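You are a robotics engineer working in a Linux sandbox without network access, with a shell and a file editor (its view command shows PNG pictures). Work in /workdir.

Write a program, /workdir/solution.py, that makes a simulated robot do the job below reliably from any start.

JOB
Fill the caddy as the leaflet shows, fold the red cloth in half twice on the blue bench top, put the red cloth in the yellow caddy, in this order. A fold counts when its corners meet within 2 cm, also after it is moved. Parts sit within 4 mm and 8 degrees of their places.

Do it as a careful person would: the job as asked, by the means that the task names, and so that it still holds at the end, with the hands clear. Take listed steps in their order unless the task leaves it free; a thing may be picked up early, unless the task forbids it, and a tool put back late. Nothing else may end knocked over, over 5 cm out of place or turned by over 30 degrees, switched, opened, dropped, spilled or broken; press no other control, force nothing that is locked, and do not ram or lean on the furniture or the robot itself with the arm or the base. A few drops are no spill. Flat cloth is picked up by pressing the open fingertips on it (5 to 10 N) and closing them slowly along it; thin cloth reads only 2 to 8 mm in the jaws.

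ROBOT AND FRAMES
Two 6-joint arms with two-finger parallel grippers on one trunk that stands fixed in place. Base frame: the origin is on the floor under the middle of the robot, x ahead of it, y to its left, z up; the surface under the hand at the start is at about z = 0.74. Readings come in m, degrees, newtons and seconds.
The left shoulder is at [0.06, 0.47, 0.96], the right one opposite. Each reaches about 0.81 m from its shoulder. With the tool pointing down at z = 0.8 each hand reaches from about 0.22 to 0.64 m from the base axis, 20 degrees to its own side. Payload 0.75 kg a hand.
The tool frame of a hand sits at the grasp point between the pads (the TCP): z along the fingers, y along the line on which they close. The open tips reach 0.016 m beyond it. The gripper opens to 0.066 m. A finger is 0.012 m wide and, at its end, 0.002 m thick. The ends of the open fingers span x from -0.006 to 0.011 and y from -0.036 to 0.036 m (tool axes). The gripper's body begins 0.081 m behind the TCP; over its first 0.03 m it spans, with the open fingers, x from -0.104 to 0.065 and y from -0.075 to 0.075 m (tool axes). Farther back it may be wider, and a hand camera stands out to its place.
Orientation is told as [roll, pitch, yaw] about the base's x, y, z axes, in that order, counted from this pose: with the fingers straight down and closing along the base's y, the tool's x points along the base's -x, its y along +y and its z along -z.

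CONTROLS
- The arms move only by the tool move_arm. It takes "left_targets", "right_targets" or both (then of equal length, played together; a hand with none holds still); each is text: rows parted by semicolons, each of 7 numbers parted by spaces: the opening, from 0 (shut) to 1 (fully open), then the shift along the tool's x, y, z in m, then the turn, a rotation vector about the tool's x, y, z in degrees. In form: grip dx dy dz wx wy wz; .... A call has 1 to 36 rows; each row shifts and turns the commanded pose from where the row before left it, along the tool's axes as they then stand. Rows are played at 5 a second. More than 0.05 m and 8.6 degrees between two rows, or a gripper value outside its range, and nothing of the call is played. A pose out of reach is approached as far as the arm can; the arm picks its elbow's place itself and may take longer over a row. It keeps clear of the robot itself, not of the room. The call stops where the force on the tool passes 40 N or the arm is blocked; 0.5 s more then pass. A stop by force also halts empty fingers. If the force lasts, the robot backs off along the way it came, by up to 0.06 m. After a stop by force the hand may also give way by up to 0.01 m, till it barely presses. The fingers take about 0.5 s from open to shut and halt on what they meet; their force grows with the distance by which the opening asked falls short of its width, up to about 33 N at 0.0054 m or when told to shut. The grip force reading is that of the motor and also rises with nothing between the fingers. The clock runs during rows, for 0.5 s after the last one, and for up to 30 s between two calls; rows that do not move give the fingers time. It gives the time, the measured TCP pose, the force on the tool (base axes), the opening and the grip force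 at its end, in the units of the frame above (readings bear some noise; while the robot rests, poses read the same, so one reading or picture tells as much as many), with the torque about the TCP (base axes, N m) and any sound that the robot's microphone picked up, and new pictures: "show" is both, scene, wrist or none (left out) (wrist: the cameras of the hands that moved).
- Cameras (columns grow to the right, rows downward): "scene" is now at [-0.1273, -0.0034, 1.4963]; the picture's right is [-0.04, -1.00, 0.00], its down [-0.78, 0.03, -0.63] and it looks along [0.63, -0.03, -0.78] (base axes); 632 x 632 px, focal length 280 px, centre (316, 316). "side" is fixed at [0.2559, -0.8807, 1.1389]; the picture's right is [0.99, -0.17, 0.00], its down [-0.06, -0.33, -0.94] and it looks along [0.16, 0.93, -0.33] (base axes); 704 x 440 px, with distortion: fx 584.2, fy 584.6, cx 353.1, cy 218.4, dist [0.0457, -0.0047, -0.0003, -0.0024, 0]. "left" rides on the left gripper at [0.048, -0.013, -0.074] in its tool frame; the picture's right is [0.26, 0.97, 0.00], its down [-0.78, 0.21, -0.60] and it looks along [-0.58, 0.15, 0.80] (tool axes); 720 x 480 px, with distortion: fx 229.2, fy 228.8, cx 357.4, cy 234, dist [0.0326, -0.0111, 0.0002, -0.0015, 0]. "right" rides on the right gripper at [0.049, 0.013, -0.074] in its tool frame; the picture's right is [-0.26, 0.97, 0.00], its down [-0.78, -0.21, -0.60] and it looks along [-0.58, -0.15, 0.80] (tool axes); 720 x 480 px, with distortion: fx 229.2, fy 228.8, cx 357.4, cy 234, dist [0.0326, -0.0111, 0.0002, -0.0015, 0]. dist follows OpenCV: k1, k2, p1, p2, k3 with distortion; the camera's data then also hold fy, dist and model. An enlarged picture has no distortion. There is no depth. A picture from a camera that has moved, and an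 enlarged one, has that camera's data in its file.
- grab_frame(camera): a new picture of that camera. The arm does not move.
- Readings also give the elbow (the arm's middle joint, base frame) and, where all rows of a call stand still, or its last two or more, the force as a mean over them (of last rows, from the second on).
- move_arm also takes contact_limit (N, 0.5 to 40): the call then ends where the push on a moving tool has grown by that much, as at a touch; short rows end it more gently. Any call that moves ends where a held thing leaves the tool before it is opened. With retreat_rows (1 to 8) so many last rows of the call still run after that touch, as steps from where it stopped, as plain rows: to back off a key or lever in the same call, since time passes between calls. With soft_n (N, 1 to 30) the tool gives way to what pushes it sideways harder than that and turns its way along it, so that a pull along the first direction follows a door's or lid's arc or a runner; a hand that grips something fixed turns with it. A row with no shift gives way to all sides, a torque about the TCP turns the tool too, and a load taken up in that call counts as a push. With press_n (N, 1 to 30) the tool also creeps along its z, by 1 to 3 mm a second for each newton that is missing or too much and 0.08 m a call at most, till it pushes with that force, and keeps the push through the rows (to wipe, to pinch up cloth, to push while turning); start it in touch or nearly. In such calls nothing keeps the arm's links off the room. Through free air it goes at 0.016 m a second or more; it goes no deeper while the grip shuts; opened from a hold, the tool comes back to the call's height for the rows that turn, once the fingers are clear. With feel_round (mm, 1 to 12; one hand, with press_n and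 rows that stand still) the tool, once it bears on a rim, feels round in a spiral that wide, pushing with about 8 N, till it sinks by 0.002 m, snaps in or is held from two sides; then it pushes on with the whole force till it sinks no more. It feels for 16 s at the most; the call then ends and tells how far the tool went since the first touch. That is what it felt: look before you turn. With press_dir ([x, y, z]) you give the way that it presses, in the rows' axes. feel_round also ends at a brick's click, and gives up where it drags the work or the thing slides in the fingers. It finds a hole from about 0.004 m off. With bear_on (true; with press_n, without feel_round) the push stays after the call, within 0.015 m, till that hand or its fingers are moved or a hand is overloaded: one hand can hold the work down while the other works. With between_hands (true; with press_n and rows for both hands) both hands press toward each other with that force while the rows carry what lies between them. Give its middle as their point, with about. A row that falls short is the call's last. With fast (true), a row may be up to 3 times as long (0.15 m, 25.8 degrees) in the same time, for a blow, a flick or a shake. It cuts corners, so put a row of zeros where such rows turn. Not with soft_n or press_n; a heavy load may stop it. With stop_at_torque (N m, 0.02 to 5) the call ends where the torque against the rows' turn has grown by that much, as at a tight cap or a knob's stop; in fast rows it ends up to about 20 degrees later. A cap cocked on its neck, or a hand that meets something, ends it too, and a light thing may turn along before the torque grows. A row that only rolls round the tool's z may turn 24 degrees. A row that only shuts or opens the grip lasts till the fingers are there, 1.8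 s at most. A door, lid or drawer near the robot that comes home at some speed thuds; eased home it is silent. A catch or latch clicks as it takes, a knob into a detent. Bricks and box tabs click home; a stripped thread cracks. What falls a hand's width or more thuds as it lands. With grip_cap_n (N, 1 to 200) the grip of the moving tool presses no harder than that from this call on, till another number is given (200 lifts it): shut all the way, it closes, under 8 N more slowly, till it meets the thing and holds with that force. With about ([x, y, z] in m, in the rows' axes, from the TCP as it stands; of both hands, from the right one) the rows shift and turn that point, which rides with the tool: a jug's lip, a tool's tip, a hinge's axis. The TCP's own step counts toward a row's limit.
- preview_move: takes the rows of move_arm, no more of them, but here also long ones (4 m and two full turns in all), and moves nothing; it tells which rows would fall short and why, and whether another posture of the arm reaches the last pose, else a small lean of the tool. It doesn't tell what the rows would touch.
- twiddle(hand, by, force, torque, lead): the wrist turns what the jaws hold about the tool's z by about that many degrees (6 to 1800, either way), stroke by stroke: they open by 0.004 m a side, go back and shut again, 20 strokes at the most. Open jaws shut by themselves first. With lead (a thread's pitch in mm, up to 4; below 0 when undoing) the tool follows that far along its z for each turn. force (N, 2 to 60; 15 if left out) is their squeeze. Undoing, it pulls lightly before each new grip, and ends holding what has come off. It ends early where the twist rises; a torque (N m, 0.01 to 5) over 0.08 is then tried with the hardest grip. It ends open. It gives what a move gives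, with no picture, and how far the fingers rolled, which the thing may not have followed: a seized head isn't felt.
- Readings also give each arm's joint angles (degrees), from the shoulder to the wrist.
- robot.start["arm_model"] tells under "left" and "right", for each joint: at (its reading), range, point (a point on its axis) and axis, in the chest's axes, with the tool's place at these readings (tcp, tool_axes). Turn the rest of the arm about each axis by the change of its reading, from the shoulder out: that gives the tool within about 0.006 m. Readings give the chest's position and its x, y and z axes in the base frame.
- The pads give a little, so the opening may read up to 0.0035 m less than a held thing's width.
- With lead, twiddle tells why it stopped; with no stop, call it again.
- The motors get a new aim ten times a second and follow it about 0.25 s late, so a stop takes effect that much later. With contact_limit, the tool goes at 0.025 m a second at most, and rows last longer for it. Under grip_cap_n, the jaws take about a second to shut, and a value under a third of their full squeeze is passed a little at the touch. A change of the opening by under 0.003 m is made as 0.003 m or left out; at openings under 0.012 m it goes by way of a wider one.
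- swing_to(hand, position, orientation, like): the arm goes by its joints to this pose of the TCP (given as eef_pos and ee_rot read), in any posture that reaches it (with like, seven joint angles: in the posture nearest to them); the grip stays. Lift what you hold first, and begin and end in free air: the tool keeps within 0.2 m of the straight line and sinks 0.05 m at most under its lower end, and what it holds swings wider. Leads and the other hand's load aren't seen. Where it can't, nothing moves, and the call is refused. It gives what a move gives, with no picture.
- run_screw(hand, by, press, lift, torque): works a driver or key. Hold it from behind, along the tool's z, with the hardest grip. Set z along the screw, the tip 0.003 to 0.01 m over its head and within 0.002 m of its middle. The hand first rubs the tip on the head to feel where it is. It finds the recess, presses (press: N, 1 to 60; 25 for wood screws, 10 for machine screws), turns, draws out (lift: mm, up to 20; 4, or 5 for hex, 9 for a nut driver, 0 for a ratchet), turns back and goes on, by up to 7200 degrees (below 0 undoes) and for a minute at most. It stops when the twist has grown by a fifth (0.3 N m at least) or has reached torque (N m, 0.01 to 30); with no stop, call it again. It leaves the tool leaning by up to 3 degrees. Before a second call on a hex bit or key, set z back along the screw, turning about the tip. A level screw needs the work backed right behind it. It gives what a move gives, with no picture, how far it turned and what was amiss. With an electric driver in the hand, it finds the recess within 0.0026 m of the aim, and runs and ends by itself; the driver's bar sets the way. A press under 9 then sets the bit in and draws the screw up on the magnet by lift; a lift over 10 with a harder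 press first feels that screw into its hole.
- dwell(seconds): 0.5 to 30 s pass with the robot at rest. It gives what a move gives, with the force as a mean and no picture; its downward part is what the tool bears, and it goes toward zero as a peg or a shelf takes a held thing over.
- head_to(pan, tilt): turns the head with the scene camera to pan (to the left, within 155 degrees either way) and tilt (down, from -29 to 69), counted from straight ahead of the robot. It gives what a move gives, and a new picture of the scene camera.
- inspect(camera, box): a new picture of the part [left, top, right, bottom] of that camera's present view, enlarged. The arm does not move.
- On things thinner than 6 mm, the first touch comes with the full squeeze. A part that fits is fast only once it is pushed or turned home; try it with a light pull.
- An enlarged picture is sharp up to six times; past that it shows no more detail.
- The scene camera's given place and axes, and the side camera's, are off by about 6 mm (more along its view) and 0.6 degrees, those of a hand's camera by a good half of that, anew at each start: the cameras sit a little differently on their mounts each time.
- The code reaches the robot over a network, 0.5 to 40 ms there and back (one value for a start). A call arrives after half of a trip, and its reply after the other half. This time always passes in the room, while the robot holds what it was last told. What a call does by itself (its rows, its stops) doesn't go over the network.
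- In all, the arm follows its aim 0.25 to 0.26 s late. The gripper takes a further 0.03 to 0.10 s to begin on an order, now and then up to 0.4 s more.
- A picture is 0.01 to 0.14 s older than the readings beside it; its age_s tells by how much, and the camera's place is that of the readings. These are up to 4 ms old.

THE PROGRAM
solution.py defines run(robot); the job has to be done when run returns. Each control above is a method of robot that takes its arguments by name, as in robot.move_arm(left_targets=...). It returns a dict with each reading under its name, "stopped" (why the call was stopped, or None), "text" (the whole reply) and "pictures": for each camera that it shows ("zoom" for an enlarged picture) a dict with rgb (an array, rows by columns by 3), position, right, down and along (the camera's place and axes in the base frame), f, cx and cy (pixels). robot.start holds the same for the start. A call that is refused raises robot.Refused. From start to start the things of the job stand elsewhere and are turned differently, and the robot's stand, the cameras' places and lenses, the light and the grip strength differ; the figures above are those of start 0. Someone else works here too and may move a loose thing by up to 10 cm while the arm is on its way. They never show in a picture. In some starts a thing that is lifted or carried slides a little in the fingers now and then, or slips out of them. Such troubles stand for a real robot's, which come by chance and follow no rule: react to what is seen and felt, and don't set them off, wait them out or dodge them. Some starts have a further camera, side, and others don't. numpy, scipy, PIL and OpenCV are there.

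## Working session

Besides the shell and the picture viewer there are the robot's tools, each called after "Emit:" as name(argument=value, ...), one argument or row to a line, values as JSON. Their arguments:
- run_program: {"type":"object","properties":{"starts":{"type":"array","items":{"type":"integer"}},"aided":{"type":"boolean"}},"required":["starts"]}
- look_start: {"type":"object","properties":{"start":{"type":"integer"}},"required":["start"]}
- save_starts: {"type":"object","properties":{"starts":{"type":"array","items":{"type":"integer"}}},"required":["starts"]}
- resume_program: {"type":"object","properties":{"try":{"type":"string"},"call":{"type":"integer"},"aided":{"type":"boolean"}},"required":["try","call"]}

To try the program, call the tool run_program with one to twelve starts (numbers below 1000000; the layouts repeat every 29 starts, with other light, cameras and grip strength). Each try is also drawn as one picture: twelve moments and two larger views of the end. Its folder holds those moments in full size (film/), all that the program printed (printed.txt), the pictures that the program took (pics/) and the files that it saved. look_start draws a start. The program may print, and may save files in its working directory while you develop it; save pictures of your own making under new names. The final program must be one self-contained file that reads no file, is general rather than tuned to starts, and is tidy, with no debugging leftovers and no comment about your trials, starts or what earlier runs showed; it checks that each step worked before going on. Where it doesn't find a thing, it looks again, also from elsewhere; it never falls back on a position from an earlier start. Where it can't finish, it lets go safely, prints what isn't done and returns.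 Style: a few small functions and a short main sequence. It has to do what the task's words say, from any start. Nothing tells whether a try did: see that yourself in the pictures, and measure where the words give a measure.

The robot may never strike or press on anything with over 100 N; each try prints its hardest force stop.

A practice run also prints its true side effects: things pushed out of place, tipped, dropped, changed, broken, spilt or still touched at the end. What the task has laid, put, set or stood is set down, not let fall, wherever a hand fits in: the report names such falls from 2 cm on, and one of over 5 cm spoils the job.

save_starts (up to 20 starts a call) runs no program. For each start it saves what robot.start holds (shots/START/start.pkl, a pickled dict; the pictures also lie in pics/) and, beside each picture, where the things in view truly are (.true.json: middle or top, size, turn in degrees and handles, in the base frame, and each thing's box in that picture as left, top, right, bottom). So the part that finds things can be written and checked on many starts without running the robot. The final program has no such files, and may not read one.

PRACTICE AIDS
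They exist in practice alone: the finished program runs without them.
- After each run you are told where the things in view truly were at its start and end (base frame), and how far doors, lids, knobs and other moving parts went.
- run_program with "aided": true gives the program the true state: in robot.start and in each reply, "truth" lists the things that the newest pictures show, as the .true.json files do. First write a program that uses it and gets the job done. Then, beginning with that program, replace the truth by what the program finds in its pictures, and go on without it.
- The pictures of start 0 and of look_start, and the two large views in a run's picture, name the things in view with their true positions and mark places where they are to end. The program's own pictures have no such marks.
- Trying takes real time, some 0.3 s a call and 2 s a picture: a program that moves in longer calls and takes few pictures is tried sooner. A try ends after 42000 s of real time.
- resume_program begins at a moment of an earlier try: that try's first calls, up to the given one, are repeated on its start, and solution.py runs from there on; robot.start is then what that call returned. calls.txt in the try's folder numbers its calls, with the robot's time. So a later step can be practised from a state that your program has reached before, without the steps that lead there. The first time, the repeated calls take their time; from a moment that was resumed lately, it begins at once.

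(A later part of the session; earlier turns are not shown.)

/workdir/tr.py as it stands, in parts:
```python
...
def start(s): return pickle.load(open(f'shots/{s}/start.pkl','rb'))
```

View /workdir/runs/003_start0/pics/005_zoom.png

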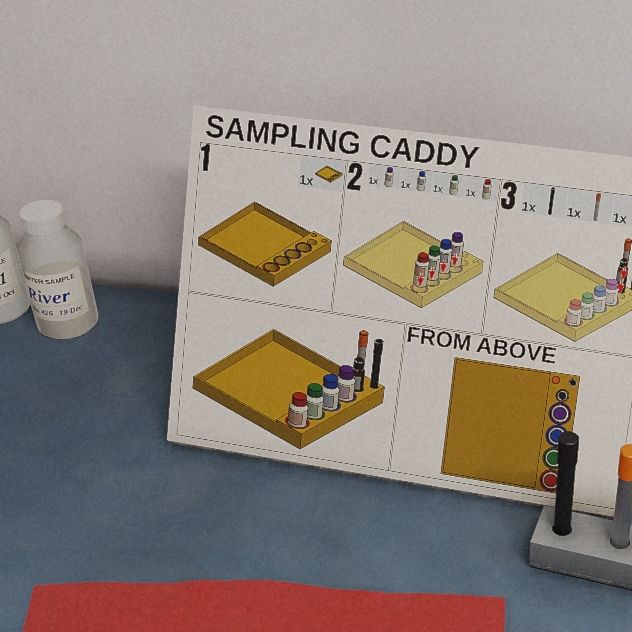

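View /workdir/runs/003_start0/pics/006_zoom.png

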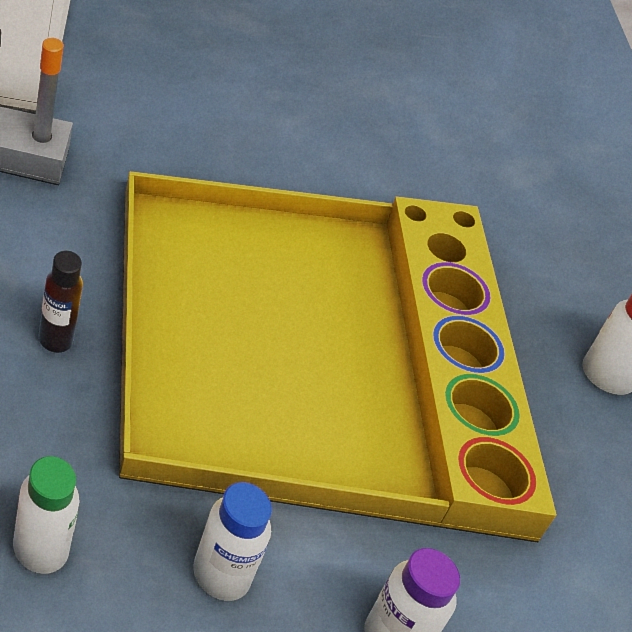

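View /workdir/runs/003_start0/pics/007_zoom.png

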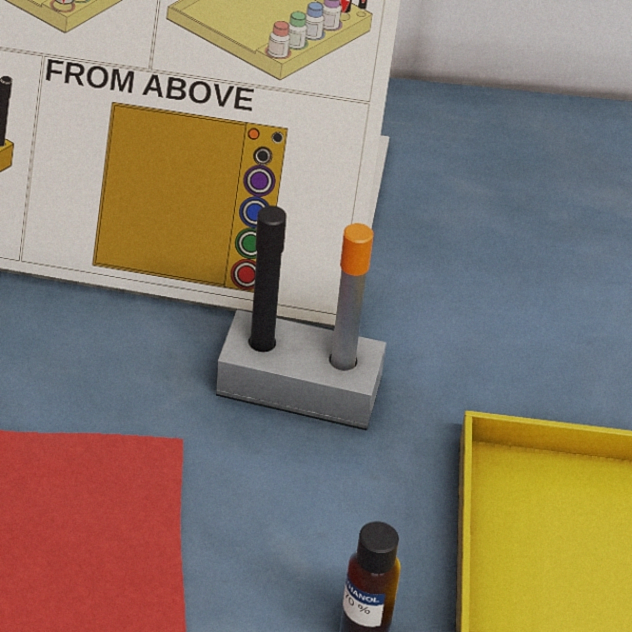

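View /workdir/runs/003_start0/pics/009_zoom.png

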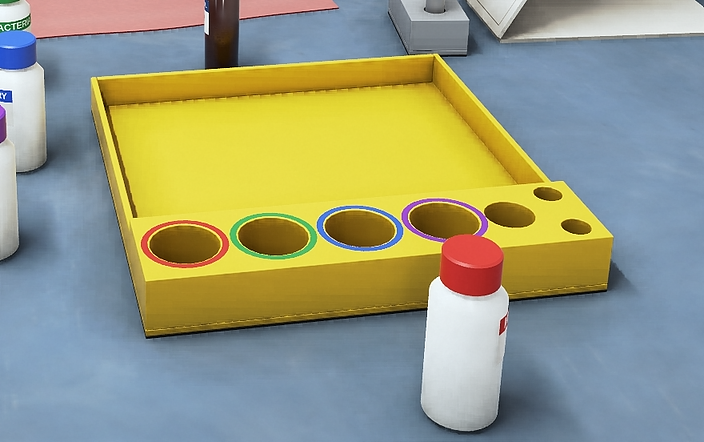

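View /workdir/runs/003_start0/film.png

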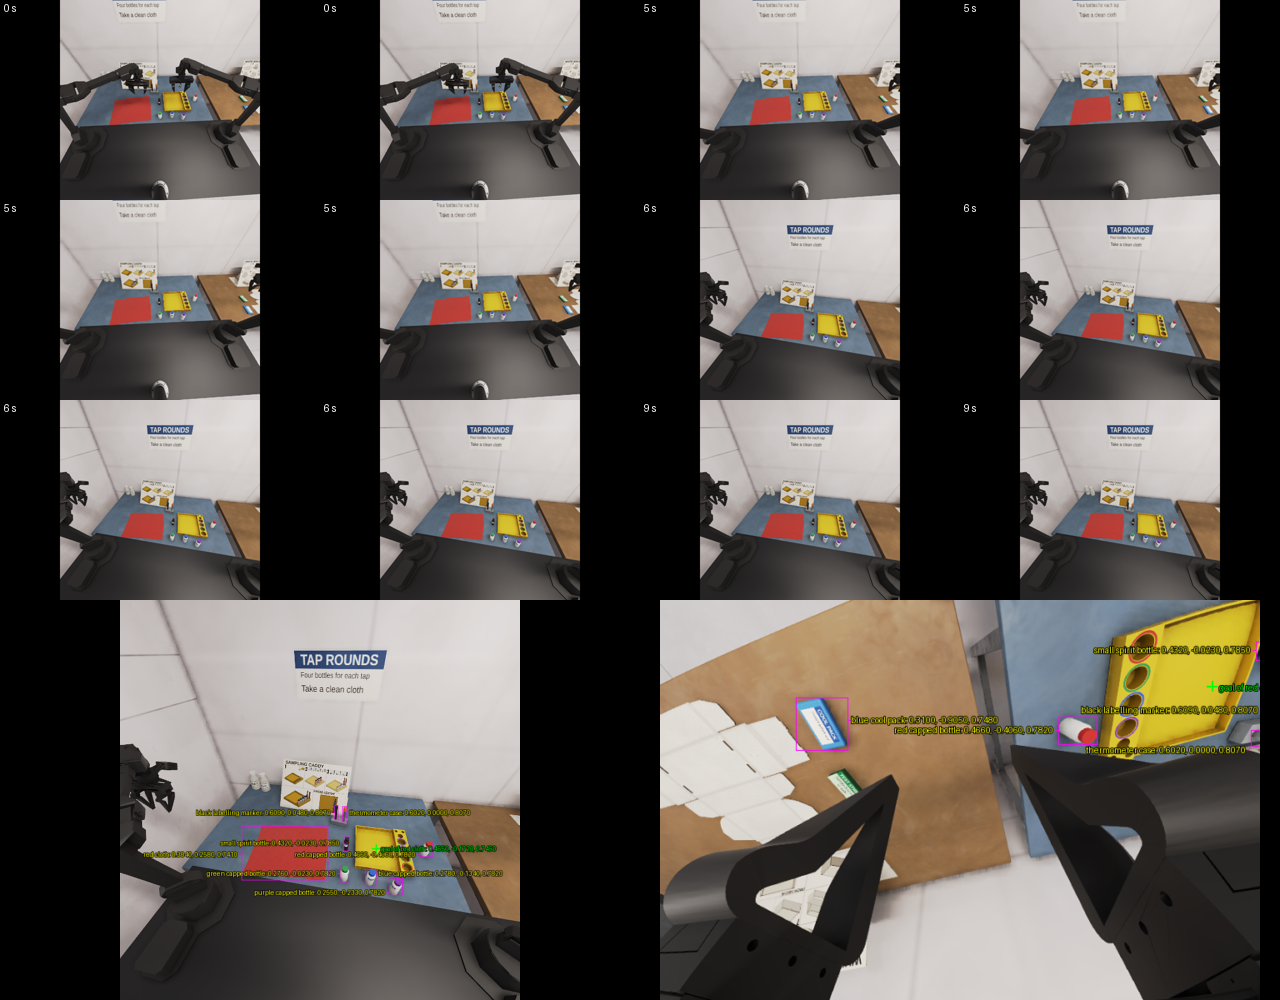

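```bash
cd /workdir; cat > solution.py <<'E'
import numpy as np, pickle
def run(robot):
    T={t['name']+('T' if 'top' in t else ''):t for t in robot.start['truth']}
    out={'T':T}
    r=robot.swing_to(hand='left',position=[0.25,0.65,1.1],orientation=[0,0,0])
    r=robot.swing_to(hand='right',position=[0.25,-0.65,1.1],orientation=[0,0,0])
    r=robot.head_to(pan=0,tilt=48)
    for t in r['truth']: T[t['name']+('T' if 'top' in t else '')]=t
    p=r['pictures']['scene']; out['wide']=p
    def pr(X):
        d=np.array(X)-p['position']; return p['cx']+p['f']*d@p['right']/(d@p['along']),p['cy']+p['f']*d@p['down']/(d@p['along'])
    def z(X,h):
        u,v=pr(X)
        return robot.inspect(camera='scene',box=[int(u-h),int(v-h),int(u+h),int(v+h)])['pictures']['zoom']
    b=T['blue bench topT']['top']
    out['leaflet']=z([b[0]+0.16,b[1]+0.13,0.86],65)
    out['caddy']=z(T['yellow caddy']['centre'],56)
    out['all']=z([b[0]-0.14,b[1]-0.28,0.76],105)
    out['cloth']=z(T['red cloth']['centre'],85)
    pickle.dump(out,open('d.pkl','wb'))
E
```

```text
(no output)
```

Emit:
run_program(
  starts=[1,2,3,4,6,8,13,15,17,21,23,28],
  aided=true,
)

```text
start 1: the program ran to its end; ended at 7 s after 7 calls; force stops 0; side effects: none; picture: runs/004_start1/film.png
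truly, at the start (base frame, m): red capped bottle middle [0.308, -0.314, 0.782], turned -110.0 degrees; green capped bottle middle [0.263, -0.097, 0.782], turned -115.0 degrees; blue capped bottle middle [0.271, -0.213, 0.782], turned -103.0 degrees; purple capped bottle middle [0.295, -0.425, 0.782], turned 11.0 degrees; small spirit bottle middle [0.258, -0.034, 0.785], turned 154.0 degrees; thermometer case middle [0.597, 0.004, 0.807], turned -104.0 degrees; black labelling marker middle [0.609, 0.05, 0.807], turned -104.0 degrees; red cloth middle [0.398, 0.266, 0.741], its own corners [[0.214, 0.437, 0.741], [0.277, 0.059, 0.742], [0.573, 0.1, 0.741], [0.51, 0.477, 0.741]], 100% lying open; blue bench top top [0.56, 0.105, 0.74], turned -90.0 degrees; yellow caddy top [0.537, -0.219, 0.745], turned -163.0 degrees; yellow caddy middle [0.51, -0.227, 0.757], turned -163.0 degrees; pen stand middle [0.603, 0.027, 0.755], turned -104.0 degrees
truly, at the end (base frame, m): red capped bottle middle [0.308, -0.314, 0.782], turned -110.0 degrees; green capped bottle middle [0.263, -0.097, 0.782], turned -115.0 degrees; blue capped bottle middle [0.271, -0.213, 0.782], turned -103.0 degrees; purple capped bottle middle [0.295, -0.425, 0.782], turned 11.0 degrees; small spirit bottle middle [0.258, -0.034, 0.785], turned 154.0 degrees; thermometer case middle [0.597, 0.004, 0.807], turned -104.0 degrees; black labelling marker middle [0.609, 0.05, 0.807], turned -104.0 degrees; red cloth middle [0.398, 0.266, 0.741], its own corners [[0.214, 0.437, 0.741], [0.277, 0.059, 0.742], [0.573, 0.1, 0.741], [0.51, 0.477, 0.741]], 100% lying open; blue bench top top [0.56, 0.105, 0.74], turned -90.0 degrees; yellow caddy top [0.537, -0.219, 0.745], turned -163.0 degrees; blue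 cool pack middle [0.31, -0.905, 0.748], turned -6.0 degrees

start 2: the program ran to its end; ended at 6 s after 7 calls; force stops 0; side effects: none; picture: runs/004_start2/film.png
truly, at the start (base frame, m): red capped bottle middle [0.282, -0.304, 0.782], turned -56.0 degrees; green capped bottle middle [0.397, -0.052, 0.782], turned 5.0 degrees; blue capped bottle middle [0.316, -0.368, 0.782], turned 23.0 degrees; purple capped bottle middle [0.464, -0.014, 0.782], turned 4.0 degrees; small spirit bottle middle [0.246, -0.028, 0.785], turned -48.0 degrees; thermometer case middle [0.563, -0.085, 0.807], turned -83.0 degrees; black labelling marker middle [0.558, -0.037, 0.807], turned -83.0 degrees; red cloth middle [0.399, 0.239, 0.741], its own corners [[0.241, 0.434, 0.741], [0.25, 0.052, 0.742], [0.549, 0.05, 0.741], [0.539, 0.432, 0.741]], 100% lying open; blue bench top top [0.56, 0.105, 0.74], turned -90.0 degrees; yellow caddy top [0.516, -0.311, 0.745], turned 104.0 degrees; yellow caddy middle [0.509, -0.284, 0.757], turned 104.0 degrees; pen stand middle [0.561, -0.061, 0.755], turned -83.0 degrees; leaflet middle [0.725, 0.28, 0.873], turned -100.0 degrees
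truly, at the end (base frame, m): red capped bottle middle [0.282, -0.304, 0.782], turned -56.0 degrees; green capped bottle middle [0.397, -0.052, 0.782], turned 5.0 degrees; blue capped bottle middle [0.316, -0.368, 0.782], turned 23.0 degrees; purple capped bottle middle [0.464, -0.014, 0.782], turned 4.0 degrees; small spirit bottle middle [0.246, -0.028, 0.785], turned -48.0 degrees; thermometer case middle [0.563, -0.085, 0.807], turned -83.0 degrees; black labelling marker middle [0.558, -0.037, 0.807], turned -83.0 degrees; red cloth middle [0.399, 0.239, 0.741], its own corners [[0.241, 0.434, 0.741], [0.25, 0.052, 0.742], [0.549, 0.05, 0.741], [0.539, 0.432, 0.741]], 100% lying open; blue bench top top [0.56, 0.105, 0.74], turned -90.0 degrees; yellow caddy top [0.516, -0.311, 0.745], turned 104.0 degrees; blue cool pack middle [0.31, -0.905, 0.748], turned -6.0 degrees

start 3: the program ran to its end; ended at 5 s after 7 calls; force stops 0; side effects: none; picture: runs/004_start3/film.png
truly, at the start (base frame, m): red capped bottle middle [0.372, -0.017, 0.782], turned 168.0 degrees; green capped bottle middle [0.303, -0.345, 0.782], turned -119.0 degrees; blue capped bottle middle [0.289, -0.28, 0.782], turned -164.0 degrees; purple capped bottle middle [0.263, -0.203, 0.782], turned 40.0 degrees; small spirit bottle middle [0.327, -0.192, 0.785], turned 102.0 degrees; thermometer case middle [0.637, 0.043, 0.807], turned -56.0 degrees; black labelling marker middle [0.61, 0.083, 0.807], turned -56.0 degrees; red cloth middle [0.385, 0.236, 0.741], its own corners [[0.221, 0.427, 0.741], [0.241, 0.045, 0.742], [0.539, 0.051, 0.741], [0.52, 0.432, 0.741]], 100% lying open; blue bench top top [0.56, 0.105, 0.74], turned -90.0 degrees; yellow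 caddy top [0.55, -0.272, 0.745], turned 125.0 degrees; yellow caddy middle [0.534, -0.249, 0.757], turned 125.0 degrees
truly, at the end (base frame, m): red capped bottle middle [0.372, -0.017, 0.782], turned 168.0 degrees; green capped bottle middle [0.303, -0.345, 0.782], turned -119.0 degrees; blue capped bottle middle [0.289, -0.28, 0.782], turned -164.0 degrees; purple capped bottle middle [0.263, -0.203, 0.782], turned 40.0 degrees; small spirit bottle middle [0.327, -0.192, 0.785], turned 102.0 degrees; thermometer case middle [0.637, 0.043, 0.807], turned -56.0 degrees; black labelling marker middle [0.61, 0.083, 0.807], turned -56.0 degrees; red cloth middle [0.385, 0.236, 0.741], its own corners [[0.221, 0.427, 0.741], [0.241, 0.045, 0.742], [0.539, 0.051, 0.741], [0.52, 0.432, 0.741]], 100% lying open; blue bench top top [0.56, 0.105, 0.74], turned -90.0 degrees; yellow caddy top [0.55, -0.272, 0.745], turned 125.0 degrees; blue cool pack middle [0.31, -0.905, 0.748], turned -6.0 degrees

start 4: the program ran to its end; ended at 6 s after 7 calls; force stops 0; side effects: none; picture: runs/004_start4/film.png
truly, at the start (base frame, m): red capped bottle middle [0.252, -0.052, 0.782], turned -31.0 degrees; green capped bottle middle [0.256, 0.159, 0.782], turned 145.0 degrees; blue capped bottle middle [0.381, -0.259, 0.782], turned -142.0 degrees; purple capped bottle middle [0.441, 0.159, 0.782], turned 21.0 degrees; small spirit bottle middle [0.338, 0.136, 0.785], turned -162.0 degrees; thermometer case middle [0.622, 0.222, 0.807], turned -84.0 degrees; black labelling marker middle [0.617, 0.27, 0.807], turned -84.0 degrees; red cloth middle [0.404, 0.432, 0.741], its own corners [[0.226, 0.61, 0.741], [0.275, 0.23, 0.742], [0.573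, 0.26, 0.741], [0.523, 0.638, 0.741]], 100% lying open; blue bench top top [0.56, 0.305, 0.74], turned -90.0 degrees; yellow caddy top [0.468, -0.044, 0.745], turned -177.0 degrees; yellow caddy middle [0.44, -0.045, 0.757], turned -177.0 degrees; pen stand middle [0.62, 0.246, 0.755], turned -84.0 degrees; leaflet middle [0.776, 0.413, 0.873], turned -86.0 degrees
truly, at the end (base frame, m): red capped bottle middle [0.252, -0.052, 0.782], turned -31.0 degrees; green capped bottle middle [0.256, 0.159, 0.782], turned 145.0 degrees; blue capped bottle middle [0.381, -0.259, 0.782], turned -142.0 degrees; purple capped bottle middle [0.441, 0.159, 0.782], turned 21.0 degrees; small spirit bottle middle [0.338, 0.136, 0.785], turned -162.0 degrees; thermometer case middle [0.622, 0.222, 0.807], turned -84.0 degrees; black labelling marker middle [0.617, 0.27, 0.807], turned -84.0 degrees; red cloth middle [0.404, 0.432, 0.741], its own corners [[0.226, 0.61, 0.741], [0.275, 0.23, 0.742], [0.573, 0.26, 0.741], [0.523, 0.638, 0.741]], 100% lying open; blue bench top top [0.56, 0.305, 0.74], turned -90.0 degrees; yellow caddy top [0.468, -0.044, 0.745], turned -177.0 degrees; blue cool pack middle [0.31, -0.705, 0.748], turned -6.0 degrees

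start 6: the program ran to its end; ended at 6 s after 7 calls; force stops 0; side effects: none; picture: runs/004_start6/film.png
truly, at the start (base frame, m): red capped bottle middle [0.347, -0.332, 0.782], turned 48.0 degrees; green capped bottle middle [0.399, -0.254, 0.782], turned -22.0 degrees; blue capped bottle middle [0.354, -0.482, 0.782], turned -89.0 degrees; purple capped bottle middle [0.318, -0.593, 0.782], turned -29.0 degrees; small spirit bottle middle [0.311, -0.209, 0.785], turned -120.0 degrees; thermometer case middle [0.661, -0.174, 0.807], turned -106.0 degrees; black labelling marker middle [0.674, -0.128, 0.807], turned -106.0 degrees; red cloth middle [0.455, 0.02, 0.741], its own corners [[0.285, 0.205, 0.741], [0.318, -0.176, 0.742], [0.616, -0.159, 0.741], [0.583, 0.221, 0.741]], 100% lying open; blue bench top top [0.61, -0.095, 0.74], turned -90.0 degrees; yellow caddy top [0.574, -0.518, 0.745], turned 119.0 degrees; yellow caddy middle [0.56, -0.494, 0.757], turned 119.0 degrees; pen stand middle [0.667, -0.151, 0.755], turned -106.0 degrees
truly, at the end (base frame, m): red capped bottle middle [0.347, -0.332, 0.782], turned 48.0 degrees; green capped bottle middle [0.399, -0.254, 0.782], turned -22.0 degrees; blue capped bottle middle [0.354, -0.482, 0.782], turned -89.0 degrees; purple capped bottle middle [0.318, -0.593, 0.782], turned -29.0 degrees; small spirit bottle middle [0.311, -0.209, 0.785], turned -120.0 degrees; thermometer case middle [0.661, -0.174, 0.807], turned -106.0 degrees; black labelling marker middle [0.674, -0.128, 0.807], turned -106.0 degrees; red cloth middle [0.455, 0.02, 0.741], its own corners [[0.285, 0.205, 0.741], [0.318, -0.176, 0.742], [0.616, -0.159, 0.741], [0.583, 0.221, 0.741]],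 100% lying open; blue bench top top [0.61, -0.095, 0.74], turned -90.0 degrees; yellow caddy top [0.574, -0.518, 0.745], turned 119.0 degrees

start 8: the program ran to its end; ended at 7 s after 7 calls; force stops 0; side effects: none; picture: runs/004_start8/film.png
truly, at the start (base frame, m): red capped bottle middle [0.301, -0.214, 0.782], turned -134.0 degrees; green capped bottle middle [0.348, 0.022, 0.782], turned -23.0 degrees; blue capped bottle middle [0.331, -0.366, 0.782], turned 43.0 degrees; purple capped bottle middle [0.292, -0.295, 0.782], turned -166.0 degrees; small spirit bottle middle [0.321, -0.09, 0.785], turned 96.0 degrees; thermometer case middle [0.649, 0.074, 0.807], turned -92.0 degrees; black labelling marker middle [0.65, 0.122, 0.807], turned -92.0 degrees; red cloth middle [0.459, 0.298, 0.741], its own corners [[0.291, 0.485, 0.741], [0.32, 0.103, 0.742], [0.618, 0.117, 0.741], [0.589, 0.498, 0.741]], 100% lying open; blue bench top top [0.61, 0.155, 0.74], turned -90.0 degrees; yellow caddy top [0.575, -0.189, 0.745], turned -130.0 degrees; pen stand middle [0.65, 0.098, 0.755], turned -92.0 degrees; yellow caddy middle [0.557, -0.21, 0.757], turned -130.0 degrees
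truly, at the end (base frame, m): red capped bottle middle [0.301, -0.214, 0.782], turned -134.0 degrees; green capped bottle middle [0.348, 0.022, 0.782], turned -23.0 degrees; blue capped bottle middle [0.331, -0.366, 0.782], turned 43.0 degrees; purple capped bottle middle [0.292, -0.295, 0.782], turned -166.0 degrees; small spirit bottle middle [0.321, -0.09, 0.785], turned 96.0 degrees; thermometer case middle [0.649, 0.074, 0.807], turned -92.0 degrees; black labelling marker middle [0.65, 0.122, 0.807], turned -92.0 degrees; red cloth middle [0.459, 0.298, 0.741], its own corners [[0.291, 0.485, 0.741], [0.32, 0.103, 0.742], [0.618, 0.117, 0.741], [0.589, 0.498, 0.741]], 100% lying open; blue bench top top [0.61, 0.155, 0.74], turned -90.0 degrees; yellow caddy top [0.575, -0.189, 0.745], turned -130.0 degrees; blue cool pack middle [0.36, -0.855, 0.748], turned -6.0 degrees

start 13: the program ran to its end; ended at 6 s after 7 calls; force stops 0; side effects: none; picture: runs/004_start13/film.png
truly, at the start (base frame, m): red capped bottle middle [0.283, -0.189, 0.782], turned -89.0 degrees; green capped bottle middle [0.312, -0.008, 0.782], turned -150.0 degrees; blue capped bottle middle [0.361, -0.354, 0.782], turned -113.0 degrees; purple capped bottle middle [0.32, -0.129, 0.782], turned 176.0 degrees; small spirit bottle middle [0.489, 0.02, 0.785], turned 104.0 degrees; thermometer case middle [0.65, 0.046, 0.807], turned -92.0 degrees; black labelling marker middle [0.651, 0.094, 0.807], turned -92.0 degrees; red cloth middle [0.447, 0.284, 0.741], its own corners [[0.285, 0.476, 0.741], [0.302, 0.094, 0.742], [0.6, 0.098, 0.741], [0.583, 0.479, 0.741]], 100% lying open; blue bench top top [0.61, 0.155, 0.74], turned -90.0 degrees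; yellow caddy top [0.505, -0.122, 0.745], turned -90.0 degrees; pen stand middle [0.651, 0.07, 0.755], turned -92.0 degrees; yellow caddy middle [0.505, -0.15, 0.757], turned -90.0 degrees
truly, at the end (base frame, m): red capped bottle middle [0.283, -0.189, 0.782], turned -89.0 degrees; green capped bottle middle [0.312, -0.008, 0.782], turned -150.0 degrees; blue capped bottle middle [0.361, -0.354, 0.782], turned -113.0 degrees; purple capped bottle middle [0.32, -0.129, 0.782], turned 176.0 degrees; small spirit bottle middle [0.489, 0.02, 0.785], turned 104.0 degrees; thermometer case middle [0.65, 0.046, 0.807], turned -92.0 degrees; black labelling marker middle [0.651, 0.094, 0.807], turned -92.0 degrees; red cloth middle [0.447, 0.284, 0.741], its own corners [[0.285, 0.476, 0.741], [0.302, 0.094, 0.742], [0.6, 0.098, 0.741], [0.583, 0.479, 0.741]], 100% lying open; blue bench top top [0.61, 0.155, 0.74], turned -90.0 degrees; yellow caddy top [0.505, -0.122, 0.745], turned -90.0 degrees; blue cool pack middle [0.36, -0.855, 0.748], turned -6.0 degrees

start 15: the program ran to its end; ended at 6 s after 7 calls; force stops 0; side effects: none; picture: runs/004_start15/film.png
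truly, at the start (base frame, m): red capped bottle middle [0.269, -0.39, 0.782], turned 78.0 degrees; green capped bottle middle [0.504, -0.156, 0.782], turned 27.0 degrees; blue capped bottle middle [0.258, -0.124, 0.782], turned -127.0 degrees; purple capped bottle middle [0.266, -0.27, 0.782], turned -100.0 degrees; small spirit bottle middle [0.333, -0.142, 0.785], turned -177.0 degrees; thermometer case middle [0.601, -0.099, 0.807], turned -97.0 degrees; black labelling marker middle [0.606, -0.051, 0.807], turned -97.0 degrees; red cloth middle [0.405, 0.165, 0.741], its own corners [[0.226, 0.342, 0.741], [0.277, -0.037, 0.742], [0.574, -0.007, 0.741], [0.524, 0.372, 0.741]], 100% lying open; blue bench top top [0.56, 0.005, 0.74], turned -90.0 degrees; yellow caddy top [0.47, -0.416, 0.745], turned 52.0 degrees; pen stand middle [0.603, -0.075, 0.755], turned -97.0 degrees; yellow caddy middle [0.487, -0.394, 0.757], turned 52.0 degrees; leaflet middle [0.772, 0.074, 0.873], turned -85.0 degrees
truly, at the end (base frame, m): red capped bottle middle [0.269, -0.39, 0.782], turned 78.0 degrees; green capped bottle middle [0.504, -0.156, 0.782], turned 27.0 degrees; blue capped bottle middle [0.258, -0.124, 0.782], turned -127.0 degrees; purple capped bottle middle [0.266, -0.27, 0.782], turned -100.0 degrees; small spirit bottle middle [0.333, -0.142, 0.785], turned -177.0 degrees; thermometer case middle [0.601, -0.099, 0.807], turned -97.0 degrees; black labelling marker middle [0.606, -0.051, 0.807], turned -97.0 degrees; red cloth middle [0.405, 0.165, 0.741], its own corners [[0.226, 0.342, 0.741], [0.277, -0.037, 0.742], [0.574, -0.007, 0.741], [0.524, 0.372, 0.741]], 100% lying open; blue bench top top [0.56, 0.005, 0.74], turned -90.0 degrees; yellow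 caddy top [0.47, -0.416, 0.745], turned 52.0 degrees

start 17: the program ran to its end; ended at 6 s after 7 calls; force stops 0; side effects: none; picture: runs/004_start17/film.png
truly, at the start (base frame, m): red capped bottle middle [0.284, -0.278, 0.782], turned 172.0 degrees; green capped bottle middle [0.231, 0.011, 0.782], turned -156.0 degrees; blue capped bottle middle [0.329, -0.41, 0.782], turned 44.0 degrees; purple capped bottle middle [0.265, -0.171, 0.782], turned 130.0 degrees; small spirit bottle middle [0.48, -0.023, 0.785], turned 166.0 degrees; thermometer case middle [0.608, 0.017, 0.807], turned -90.0 degrees; black labelling marker middle [0.608, 0.065, 0.807], turned -90.0 degrees; red cloth middle [0.415, 0.232, 0.741], its own corners [[0.245, 0.417, 0.741], [0.277, 0.036, 0.742], [0.576, 0.052, 0.741], [0.544, 0.433, 0.741]], 100% lying open; blue bench top top [0.56, 0.105, 0.74], turned -90.0 degrees; yellow caddy top [0.455, -0.172, 0.745], turned -90.0 degrees; yellow caddy middle [0.455, -0.2, 0.757], turned -90.0 degrees; pen stand middle [0.608, 0.041, 0.755], turned -90.0 degrees
truly, at the end (base frame, m): red capped bottle middle [0.284, -0.278, 0.782], turned 172.0 degrees; green capped bottle middle [0.231, 0.011, 0.782], turned -156.0 degrees; blue capped bottle middle [0.329, -0.41, 0.782], turned 44.0 degrees; purple capped bottle middle [0.265, -0.171, 0.782], turned 130.0 degrees; small spirit bottle middle [0.48, -0.023, 0.785], turned 166.0 degrees; thermometer case middle [0.608, 0.017, 0.807], turned -90.0 degrees; black labelling marker middle [0.608, 0.065, 0.807], turned -90.0 degrees; red cloth middle [0.415, 0.232, 0.741], its own corners [[0.245, 0.417, 0.741], [0.277, 0.036, 0.742], [0.576, 0.052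, 0.741], [0.544, 0.433, 0.741]], 100% lying open; blue bench top top [0.56, 0.105, 0.74], turned -90.0 degrees; yellow caddy top [0.455, -0.172, 0.745], turned -90.0 degrees; blue cool pack middle [0.31, -0.905, 0.748], turned -6.0 degrees

start 21: the program ran to its end; ended at 6 s after 7 calls; force stops 0; side effects: none; picture: runs/004_start21/film.png
truly, at the start (base frame, m): red capped bottle middle [0.276, -0.443, 0.782], turned 178.0 degrees; green capped bottle middle [0.284, -0.244, 0.782], turned 101.0 degrees; blue capped bottle middle [0.326, -0.587, 0.782], turned 141.0 degrees; purple capped bottle middle [0.334, -0.172, 0.782], turned 89.0 degrees; small spirit bottle middle [0.439, -0.173, 0.785], turned -179.0 degrees; thermometer case middle [0.614, -0.236, 0.807], turned -87.0 degrees; black labelling marker middle [0.612, -0.188, 0.807], turned -87.0 degrees; red cloth middle [0.377, 0.079, 0.741], its own corners [[0.209, 0.266, 0.741], [0.237, -0.115, 0.742], [0.536, -0.102, 0.741], [0.508, 0.278, 0.741]], 100% lying open; blue bench top top [0.56, -0.045, 0.74], turned -90.0 degrees; yellow caddy top [0.447, -0.434, 0.745], turned 91.0 degrees; yellow caddy middle [0.447, -0.406, 0.757], turned 91.0 degrees; pen stand middle [0.613, -0.212, 0.755], turned -87.0 degrees
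truly, at the end (base frame, m): red capped bottle middle [0.276, -0.443, 0.782], turned 178.0 degrees; green capped bottle middle [0.284, -0.244, 0.782], turned 101.0 degrees; blue capped bottle middle [0.326, -0.587, 0.782], turned 141.0 degrees; purple capped bottle middle [0.334, -0.172, 0.782], turned 89.0 degrees; small spirit bottle middle [0.439, -0.173, 0.785], turned -179.0 degrees; thermometer case middle [0.614, -0.236, 0.807], turned -87.0 degrees; black labelling marker middle [0.612, -0.188, 0.807], turned -87.0 degrees; red cloth middle [0.377, 0.079, 0.741], its own corners [[0.209, 0.266, 0.741], [0.237, -0.115, 0.742], [0.536, -0.102, 0.741], [0.508, 0.278, 0.741]], 100% lying open; blue bench top top [0.56, -0.045, 0.74], turned -90.0 degrees; yellow caddy top [0.447, -0.434, 0.745], turned 91.0 degrees

start 23: the program ran to its end; ended at 6 s after 7 calls; force stops 0; side effects: none; picture: runs/004_start23/film.png
truly, at the start (base frame, m): red capped bottle middle [0.268, -0.536, 0.782], turned 158.0 degrees; green capped bottle middle [0.476, -0.12, 0.782], turned 154.0 degrees; blue capped bottle middle [0.276, -0.342, 0.782], turned -62.0 degrees; purple capped bottle middle [0.237, -0.421, 0.782], turned -87.0 degrees; small spirit bottle middle [0.385, -0.136, 0.785], turned 146.0 degrees; thermometer case middle [0.615, -0.082, 0.807], turned -71.0 degrees; black labelling marker middle [0.599, -0.037, 0.807], turned -71.0 degrees; red cloth middle [0.385, 0.134, 0.741], its own corners [[0.227, 0.329, 0.741], [0.236, -0.053, 0.742], [0.534, -0.055, 0.741], [0.526, 0.327, 0.741]], 100% lying open; blue bench top top [0.56, 0.005, 0.74], turned -90.0 degrees; yellow caddy top [0.453, -0.36, 0.745], turned 12.0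 degrees; pen stand middle [0.607, -0.06, 0.755], turned -71.0 degrees; yellow caddy middle [0.48, -0.354, 0.757], turned 12.0 degrees; leaflet middle [0.773, 0.085, 0.873], turned -90.0 degrees
truly, at the end (base frame, m): red capped bottle middle [0.268, -0.536, 0.782], turned 158.0 degrees; green capped bottle middle [0.476, -0.12, 0.782], turned 154.0 degrees; blue capped bottle middle [0.276, -0.342, 0.782], turned -62.0 degrees; purple capped bottle middle [0.237, -0.421, 0.782], turned -87.0 degrees; small spirit bottle middle [0.385, -0.136, 0.785], turned 146.0 degrees; thermometer case middle [0.615, -0.082, 0.807], turned -71.0 degrees; black labelling marker middle [0.599, -0.037, 0.807], turned -71.0 degrees; red cloth middle [0.385, 0.134, 0.741], its own corners [[0.227, 0.329, 0.741], [0.236, -0.053, 0.742], [0.534, -0.055, 0.741], [0.526, 0.327, 0.741]], 100% lying open; blue bench top top [0.56, 0.005, 0.74], turned -90.0 degrees; yellow caddy top [0.453, -0.36, 0.745], turned 12.0 degrees

start 28: the program ran to its end; ended at 6 s after 7 calls; force stops 0; side effects: none; picture: runs/004_start28/film.png
truly, at the start (base frame, m): red capped bottle middle [0.336, -0.406, 0.782], turned -97.0 degrees; green capped bottle middle [0.446, -0.541, 0.782], turned -136.0 degrees; blue capped bottle middle [0.352, -0.308, 0.782], turned -153.0 degrees; purple capped bottle middle [0.453, -0.121, 0.782], turned -34.0 degrees; small spirit bottle middle [0.337, -0.247, 0.785], turned 89.0 degrees; thermometer case middle [0.589, -0.17, 0.807], turned -99.0 degrees; black labelling marker middle [0.596, -0.122, 0.807], turned -99.0 degrees; red cloth middle [0.419, 0.154, 0.741], its own corners [[0.247, 0.337, 0.741], [0.284, -0.044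, 0.742], [0.582, -0.024, 0.741], [0.545, 0.356, 0.741]], 100% lying open; blue bench top top [0.56, 0.005, 0.74], turned -90.0 degrees; yellow caddy top [0.593, -0.339, 0.745], turned -178.0 degrees; pen stand middle [0.593, -0.146, 0.755], turned -99.0 degrees; yellow caddy middle [0.565, -0.34, 0.757], turned -178.0 degrees; leaflet middle [0.758, 0.078, 0.873], turned -88.0 degrees
truly, at the end (base frame, m): red capped bottle middle [0.336, -0.406, 0.782], turned -97.0 degrees; green capped bottle middle [0.446, -0.541, 0.782], turned -136.0 degrees; blue capped bottle middle [0.352, -0.308, 0.782], turned -153.0 degrees; purple capped bottle middle [0.453, -0.121, 0.782], turned -34.0 degrees; small spirit bottle middle [0.337, -0.247, 0.785], turned 89.0 degrees; thermometer case middle [0.589, -0.17, 0.807], turned -99.0 degrees; black labelling marker middle [0.596, -0.122, 0.807], turned -99.0 degrees; red cloth middle [0.419, 0.154, 0.741], its own corners [[0.247, 0.337, 0.741], [0.284, -0.044, 0.742], [0.582, -0.024, 0.741], [0.545, 0.356, 0.741]], 100% lying open; blue bench top top [0.56, 0.005, 0.74], turned -90.0 degrees; yellow caddy top [0.593, -0.339, 0.745], turned -178.0 degrees
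```

```bash
cd /workdir; ls runs/004_start1; python3 - <<'E'
import pickle,cv2,numpy as np
S=[1,2,3,4,6,8,13,15,17,21,23,28]
W=np.zeros((3*400,4*440,3),np.uint8)
for i,s in enumerate(S):
    d=pickle.load(open(f'runs/004_start{s}/d.pkl','rb'))
    im=d['leaflet']['rgb'][90:570,50:578]
    W[(i//4)*400:(i//4+1)*400,(i%4)*440:(i%4+1)*440]=cv2.resize(im,(440,400),interpolation=cv2.INTER_AREA)
cv2.imwrite('v/a.png',W[...,::-1])
E
```

```text
calls.txt
d.pkl
film
film.png
pics
printed.txt
solution.py
```

View /workdir/v/a.png

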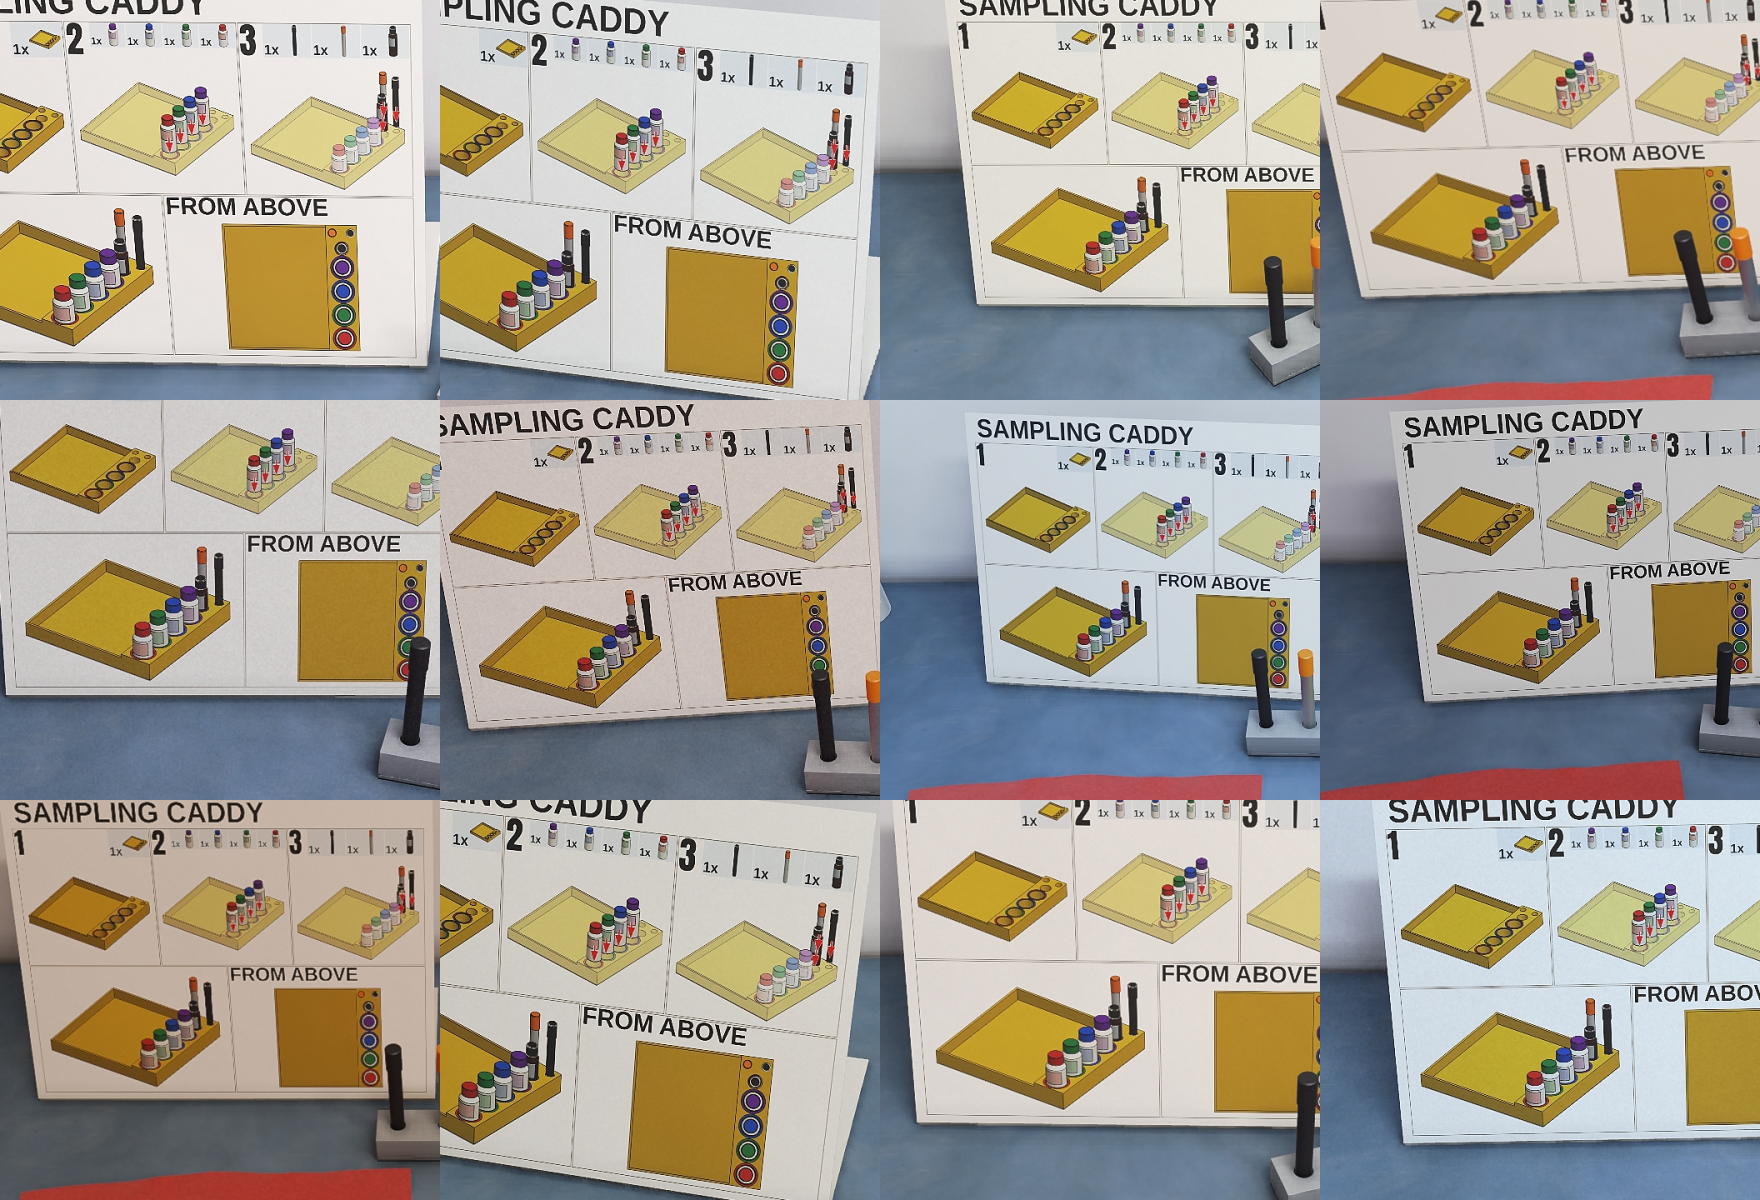

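```bash
cd /workdir; mkdir -p src; cat > src/xlib.py <<'E'
import numpy as np, pickle, cv2
from scipy.spatial.transform import Rotation as Rot
DOWN=np.diag([-1.,1.,-1.])
SH={'left':np.array([0.06,0.47,0.96]),'right':np.array([0.06,-0.47,0.96])}
np.set_printoptions(precision=4,suppress=True,linewidth=170)
def rv(v): return Rot.from_rotvec(v).as_matrix()
def rvec(R): return Rot.from_matrix(R).as_rotvec()
def toolR(yaw,tilt=0,az=None):
    az=yaw if az is None else az
    a=np.radians(az)
    return rv(np.radians(tilt)*np.array([np.sin(a),-np.cos(a),0]))@rv([0,0,np.radians(yaw)])@DOWN
def azim(h,p): return np.degrees(np.arctan2(p[1]-SH[h][1],p[0]-SH[h][0]))
def mintilt(h,p,lim=0.585):
    for t in range(0,91,2):
        w=np.array(p)-0.2*toolR(azim(h,p),t)[:,2]
        if np.linalg.norm(w-SH[h])<lim: return t
    return 90
class Bot:
    def __init__(s,robot):
        s.r=robot; s.last=robot.start; s.T={}; s.cmd={}; s.grip={'left':1,'right':1}; s.log=[]
        s.note(robot.start)
        for h in SH:
            s.cmd[h]=s.pose(h); s.grip[h]=1 if s.last[h+'_finger_gap']>0.06 else 0
    def note(s,r):
        if 'left_eef_pos' in r: s.last=r
        for t in r.get('truth') or []: s.T[t['name']+('T' if 'top' in t else '')]=t
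        return r
    def pose(s,h): return np.array(s.last[h+'_eef_pos']),Rot.from_euler('xyz',s.last[h+'_ee_rot'],degrees=True).as_matrix()@DOWN
    def swing(s,h,p,R):
        r=s.note(s.r.swing_to(hand=h,position=list(map(float,p)),orientation=Rot.from_matrix(R@DOWN).as_euler('xyz',degrees=True).tolist())); s.cmd[h]=(np.array(p,float),R); return r
    def rows(s,h,way,step=0.04,ang=8):
        p,R=s.cmd[h]; out=[]; g=s.grip[h]
        for w in way:
            q=p if w[0] is None else np.array(w[0],float); Q=R if len(w)<2 or w[1] is None else w[1]; G=w[2] if len(w)>2 else g
            v=rvec(R.T@Q); n=max(1,int(np.ceil(max(np.linalg.norm(q-p)/step,np.degrees(np.linalg.norm(v))/ang)-1e-9)))
            for i in range(n):
                Ri=R@rv(v*i/n)
                out.append([G,*(Ri.T@(q-p)/n),*np.degrees(v/n)])
            p,R,g=q,Q,G
        return out,(p,R),g
    def go(s,h,way,step=0.04,ang=8,**kw):
        rows,end,g=s.rows(h,way,step,ang)
        for i in range(0,len(rows),36):
            k=dict(kw)
            if i+36<len(rows): k.pop('show',None)
            r=s.note(s.r.move_arm(**{h+'_targets':';'.join(' '.join('%.5f'%x for x in row) for row in rows[i:i+36])},**k))
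            if r['stopped']: break
        s.grip[h]=g; s.cmd[h]=end
        if r['stopped'] or 'press_n' in kw: s.cmd[h]=s.pose(h)
        p,R=s.pose(h)
        s.log.append(dict(h=h,cmd=end,pose=(p,R),q=r[h+'_joint angles'],F=r[h+'_force'],stopped=r['stopped']))
        return r
    def say(s,h,tag=''):
        p,R=s.pose(h); r=s.last
        print(tag,'t',r['time_s'],'p',p,'err',((p-s.cmd[h][0])*1e3).round(1),np.degrees(rvec(R@s.cmd[h][1].T)).round(1),'F',r[h+'_force'],'gap',r[h+'_finger_gap'],r[h+'_gripper_force'],r['stopped'] or '')
    def zoom(s,X,half,cam='scene'):
        if not hasattr(s,'wide'): s.wide=s.note(s.r.grab_frame(camera='scene'))['pictures']['scene']
        p=s.wide; d=np.array(X)-p['position']; u,v=p['cx']+p['f']*d@p['right']/(d@p['along']),p['cy']+p['f']*d@p['down']/(d@p['along'])
        return s.note(s.r.inspect(camera='scene',box=[int(u-half),int(v-half),int(u+half),int(v+half)]))['pictures']['zoom']
    def park(s,h): s.swing(h,[0.25,0.7*np.sign(SH[h][1]),1.1],toolR(45*np.sign(SH[h][1])))
    def head(s,pan=0,tilt=48): s.wide=s.note(s.r.head_to(pan=pan,tilt=tilt))['pictures']['scene']
    def cloth(s,tag=''):
        t=s.T['red cloth']; c=np.array(t['own_corners']); print(tag,'cloth',c.tolist(),t['top_z'],t.get('lies_open')); return c
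E
cat > src/e1.py <<'E'
def run(robot):
    b=Bot(robot); h='left'
    b.park('right'); b.head(10,50)
    c=b.cloth()
    mid=c.mean(0)
    # left edge: c0 (near) - c3 (far); right edge c1-c2
    A=(c[0]+c[3])/2; B=(c[1]+c[2])/2; u=(B-A)/np.linalg.norm(B-A)
    yaw=np.degrees(np.arctan2(u[1],u[0]))+90
    R=toolR(yaw)
    g=A+u*0.025
    b.go(h,[(g+[0,0,0.15],R,0.7)]); b.say(h,'hover')
    b.go(h,[(g+[0,0,0.05],R)],show='wrist'); b.say(h,'low')
    r=b.go(h,[(g+[0,0,-0.01],R)],step=0.01,contact_limit=5); b.say(h,'touch'); print(r['text'][:300])
    r=b.go(h,[(None,None,0.7)]*5,press_n=7,show='wrist'); b.say(h,'press'); print(r['text'][:300])
    r=b.go(h,[(None,None,x) for x in np.linspace(0.65,0,10)]+[(None,None,0)]*2,press_n=7,show='wrist'); b.say(h,'shut'); print(r['text'][:300])
    b.zoom(mid,90); b.cloth()
    p=b.cmd[h][0]
    b.go(h,[(p+[0,0,0.04]+u*0.01,)],step=0.01); b.say(h,'lift'); b.zoom(mid,90); b.cloth()
    b.go(h,[(p+[0,0,0.10]+u*0.06,)],step=0.02); b.say(h,'lift'); b.zoom(mid,90); b.cloth()
    b.go(h,[(p+[0,0,0.14]+u*0.165,)],step=0.02); b.say(h,'lift'); b.zoom(mid,90); b.cloth()
    b.go(h,[(p+[0,0,0.10]+u*0.26,)],step=0.02); b.say(h,'lift'); b.zoom(mid,90); b.cloth()
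    b.go(h,[(p+[0,0,0.015]+u*0.335,)],step=0.02); b.say(h,'lift'); b.zoom(mid,90); b.cloth()
    b.go(h,[(None,None,0.3),(None,None,0.5),(p+[0,0,0.1]+u*0.335,)],step=0.02); b.say(h,'lift')
    b.park(h); b.zoom(mid,90); b.cloth()
E
cat src/xlib.py src/e1.py > solution.py
```

```text
(no output)
```

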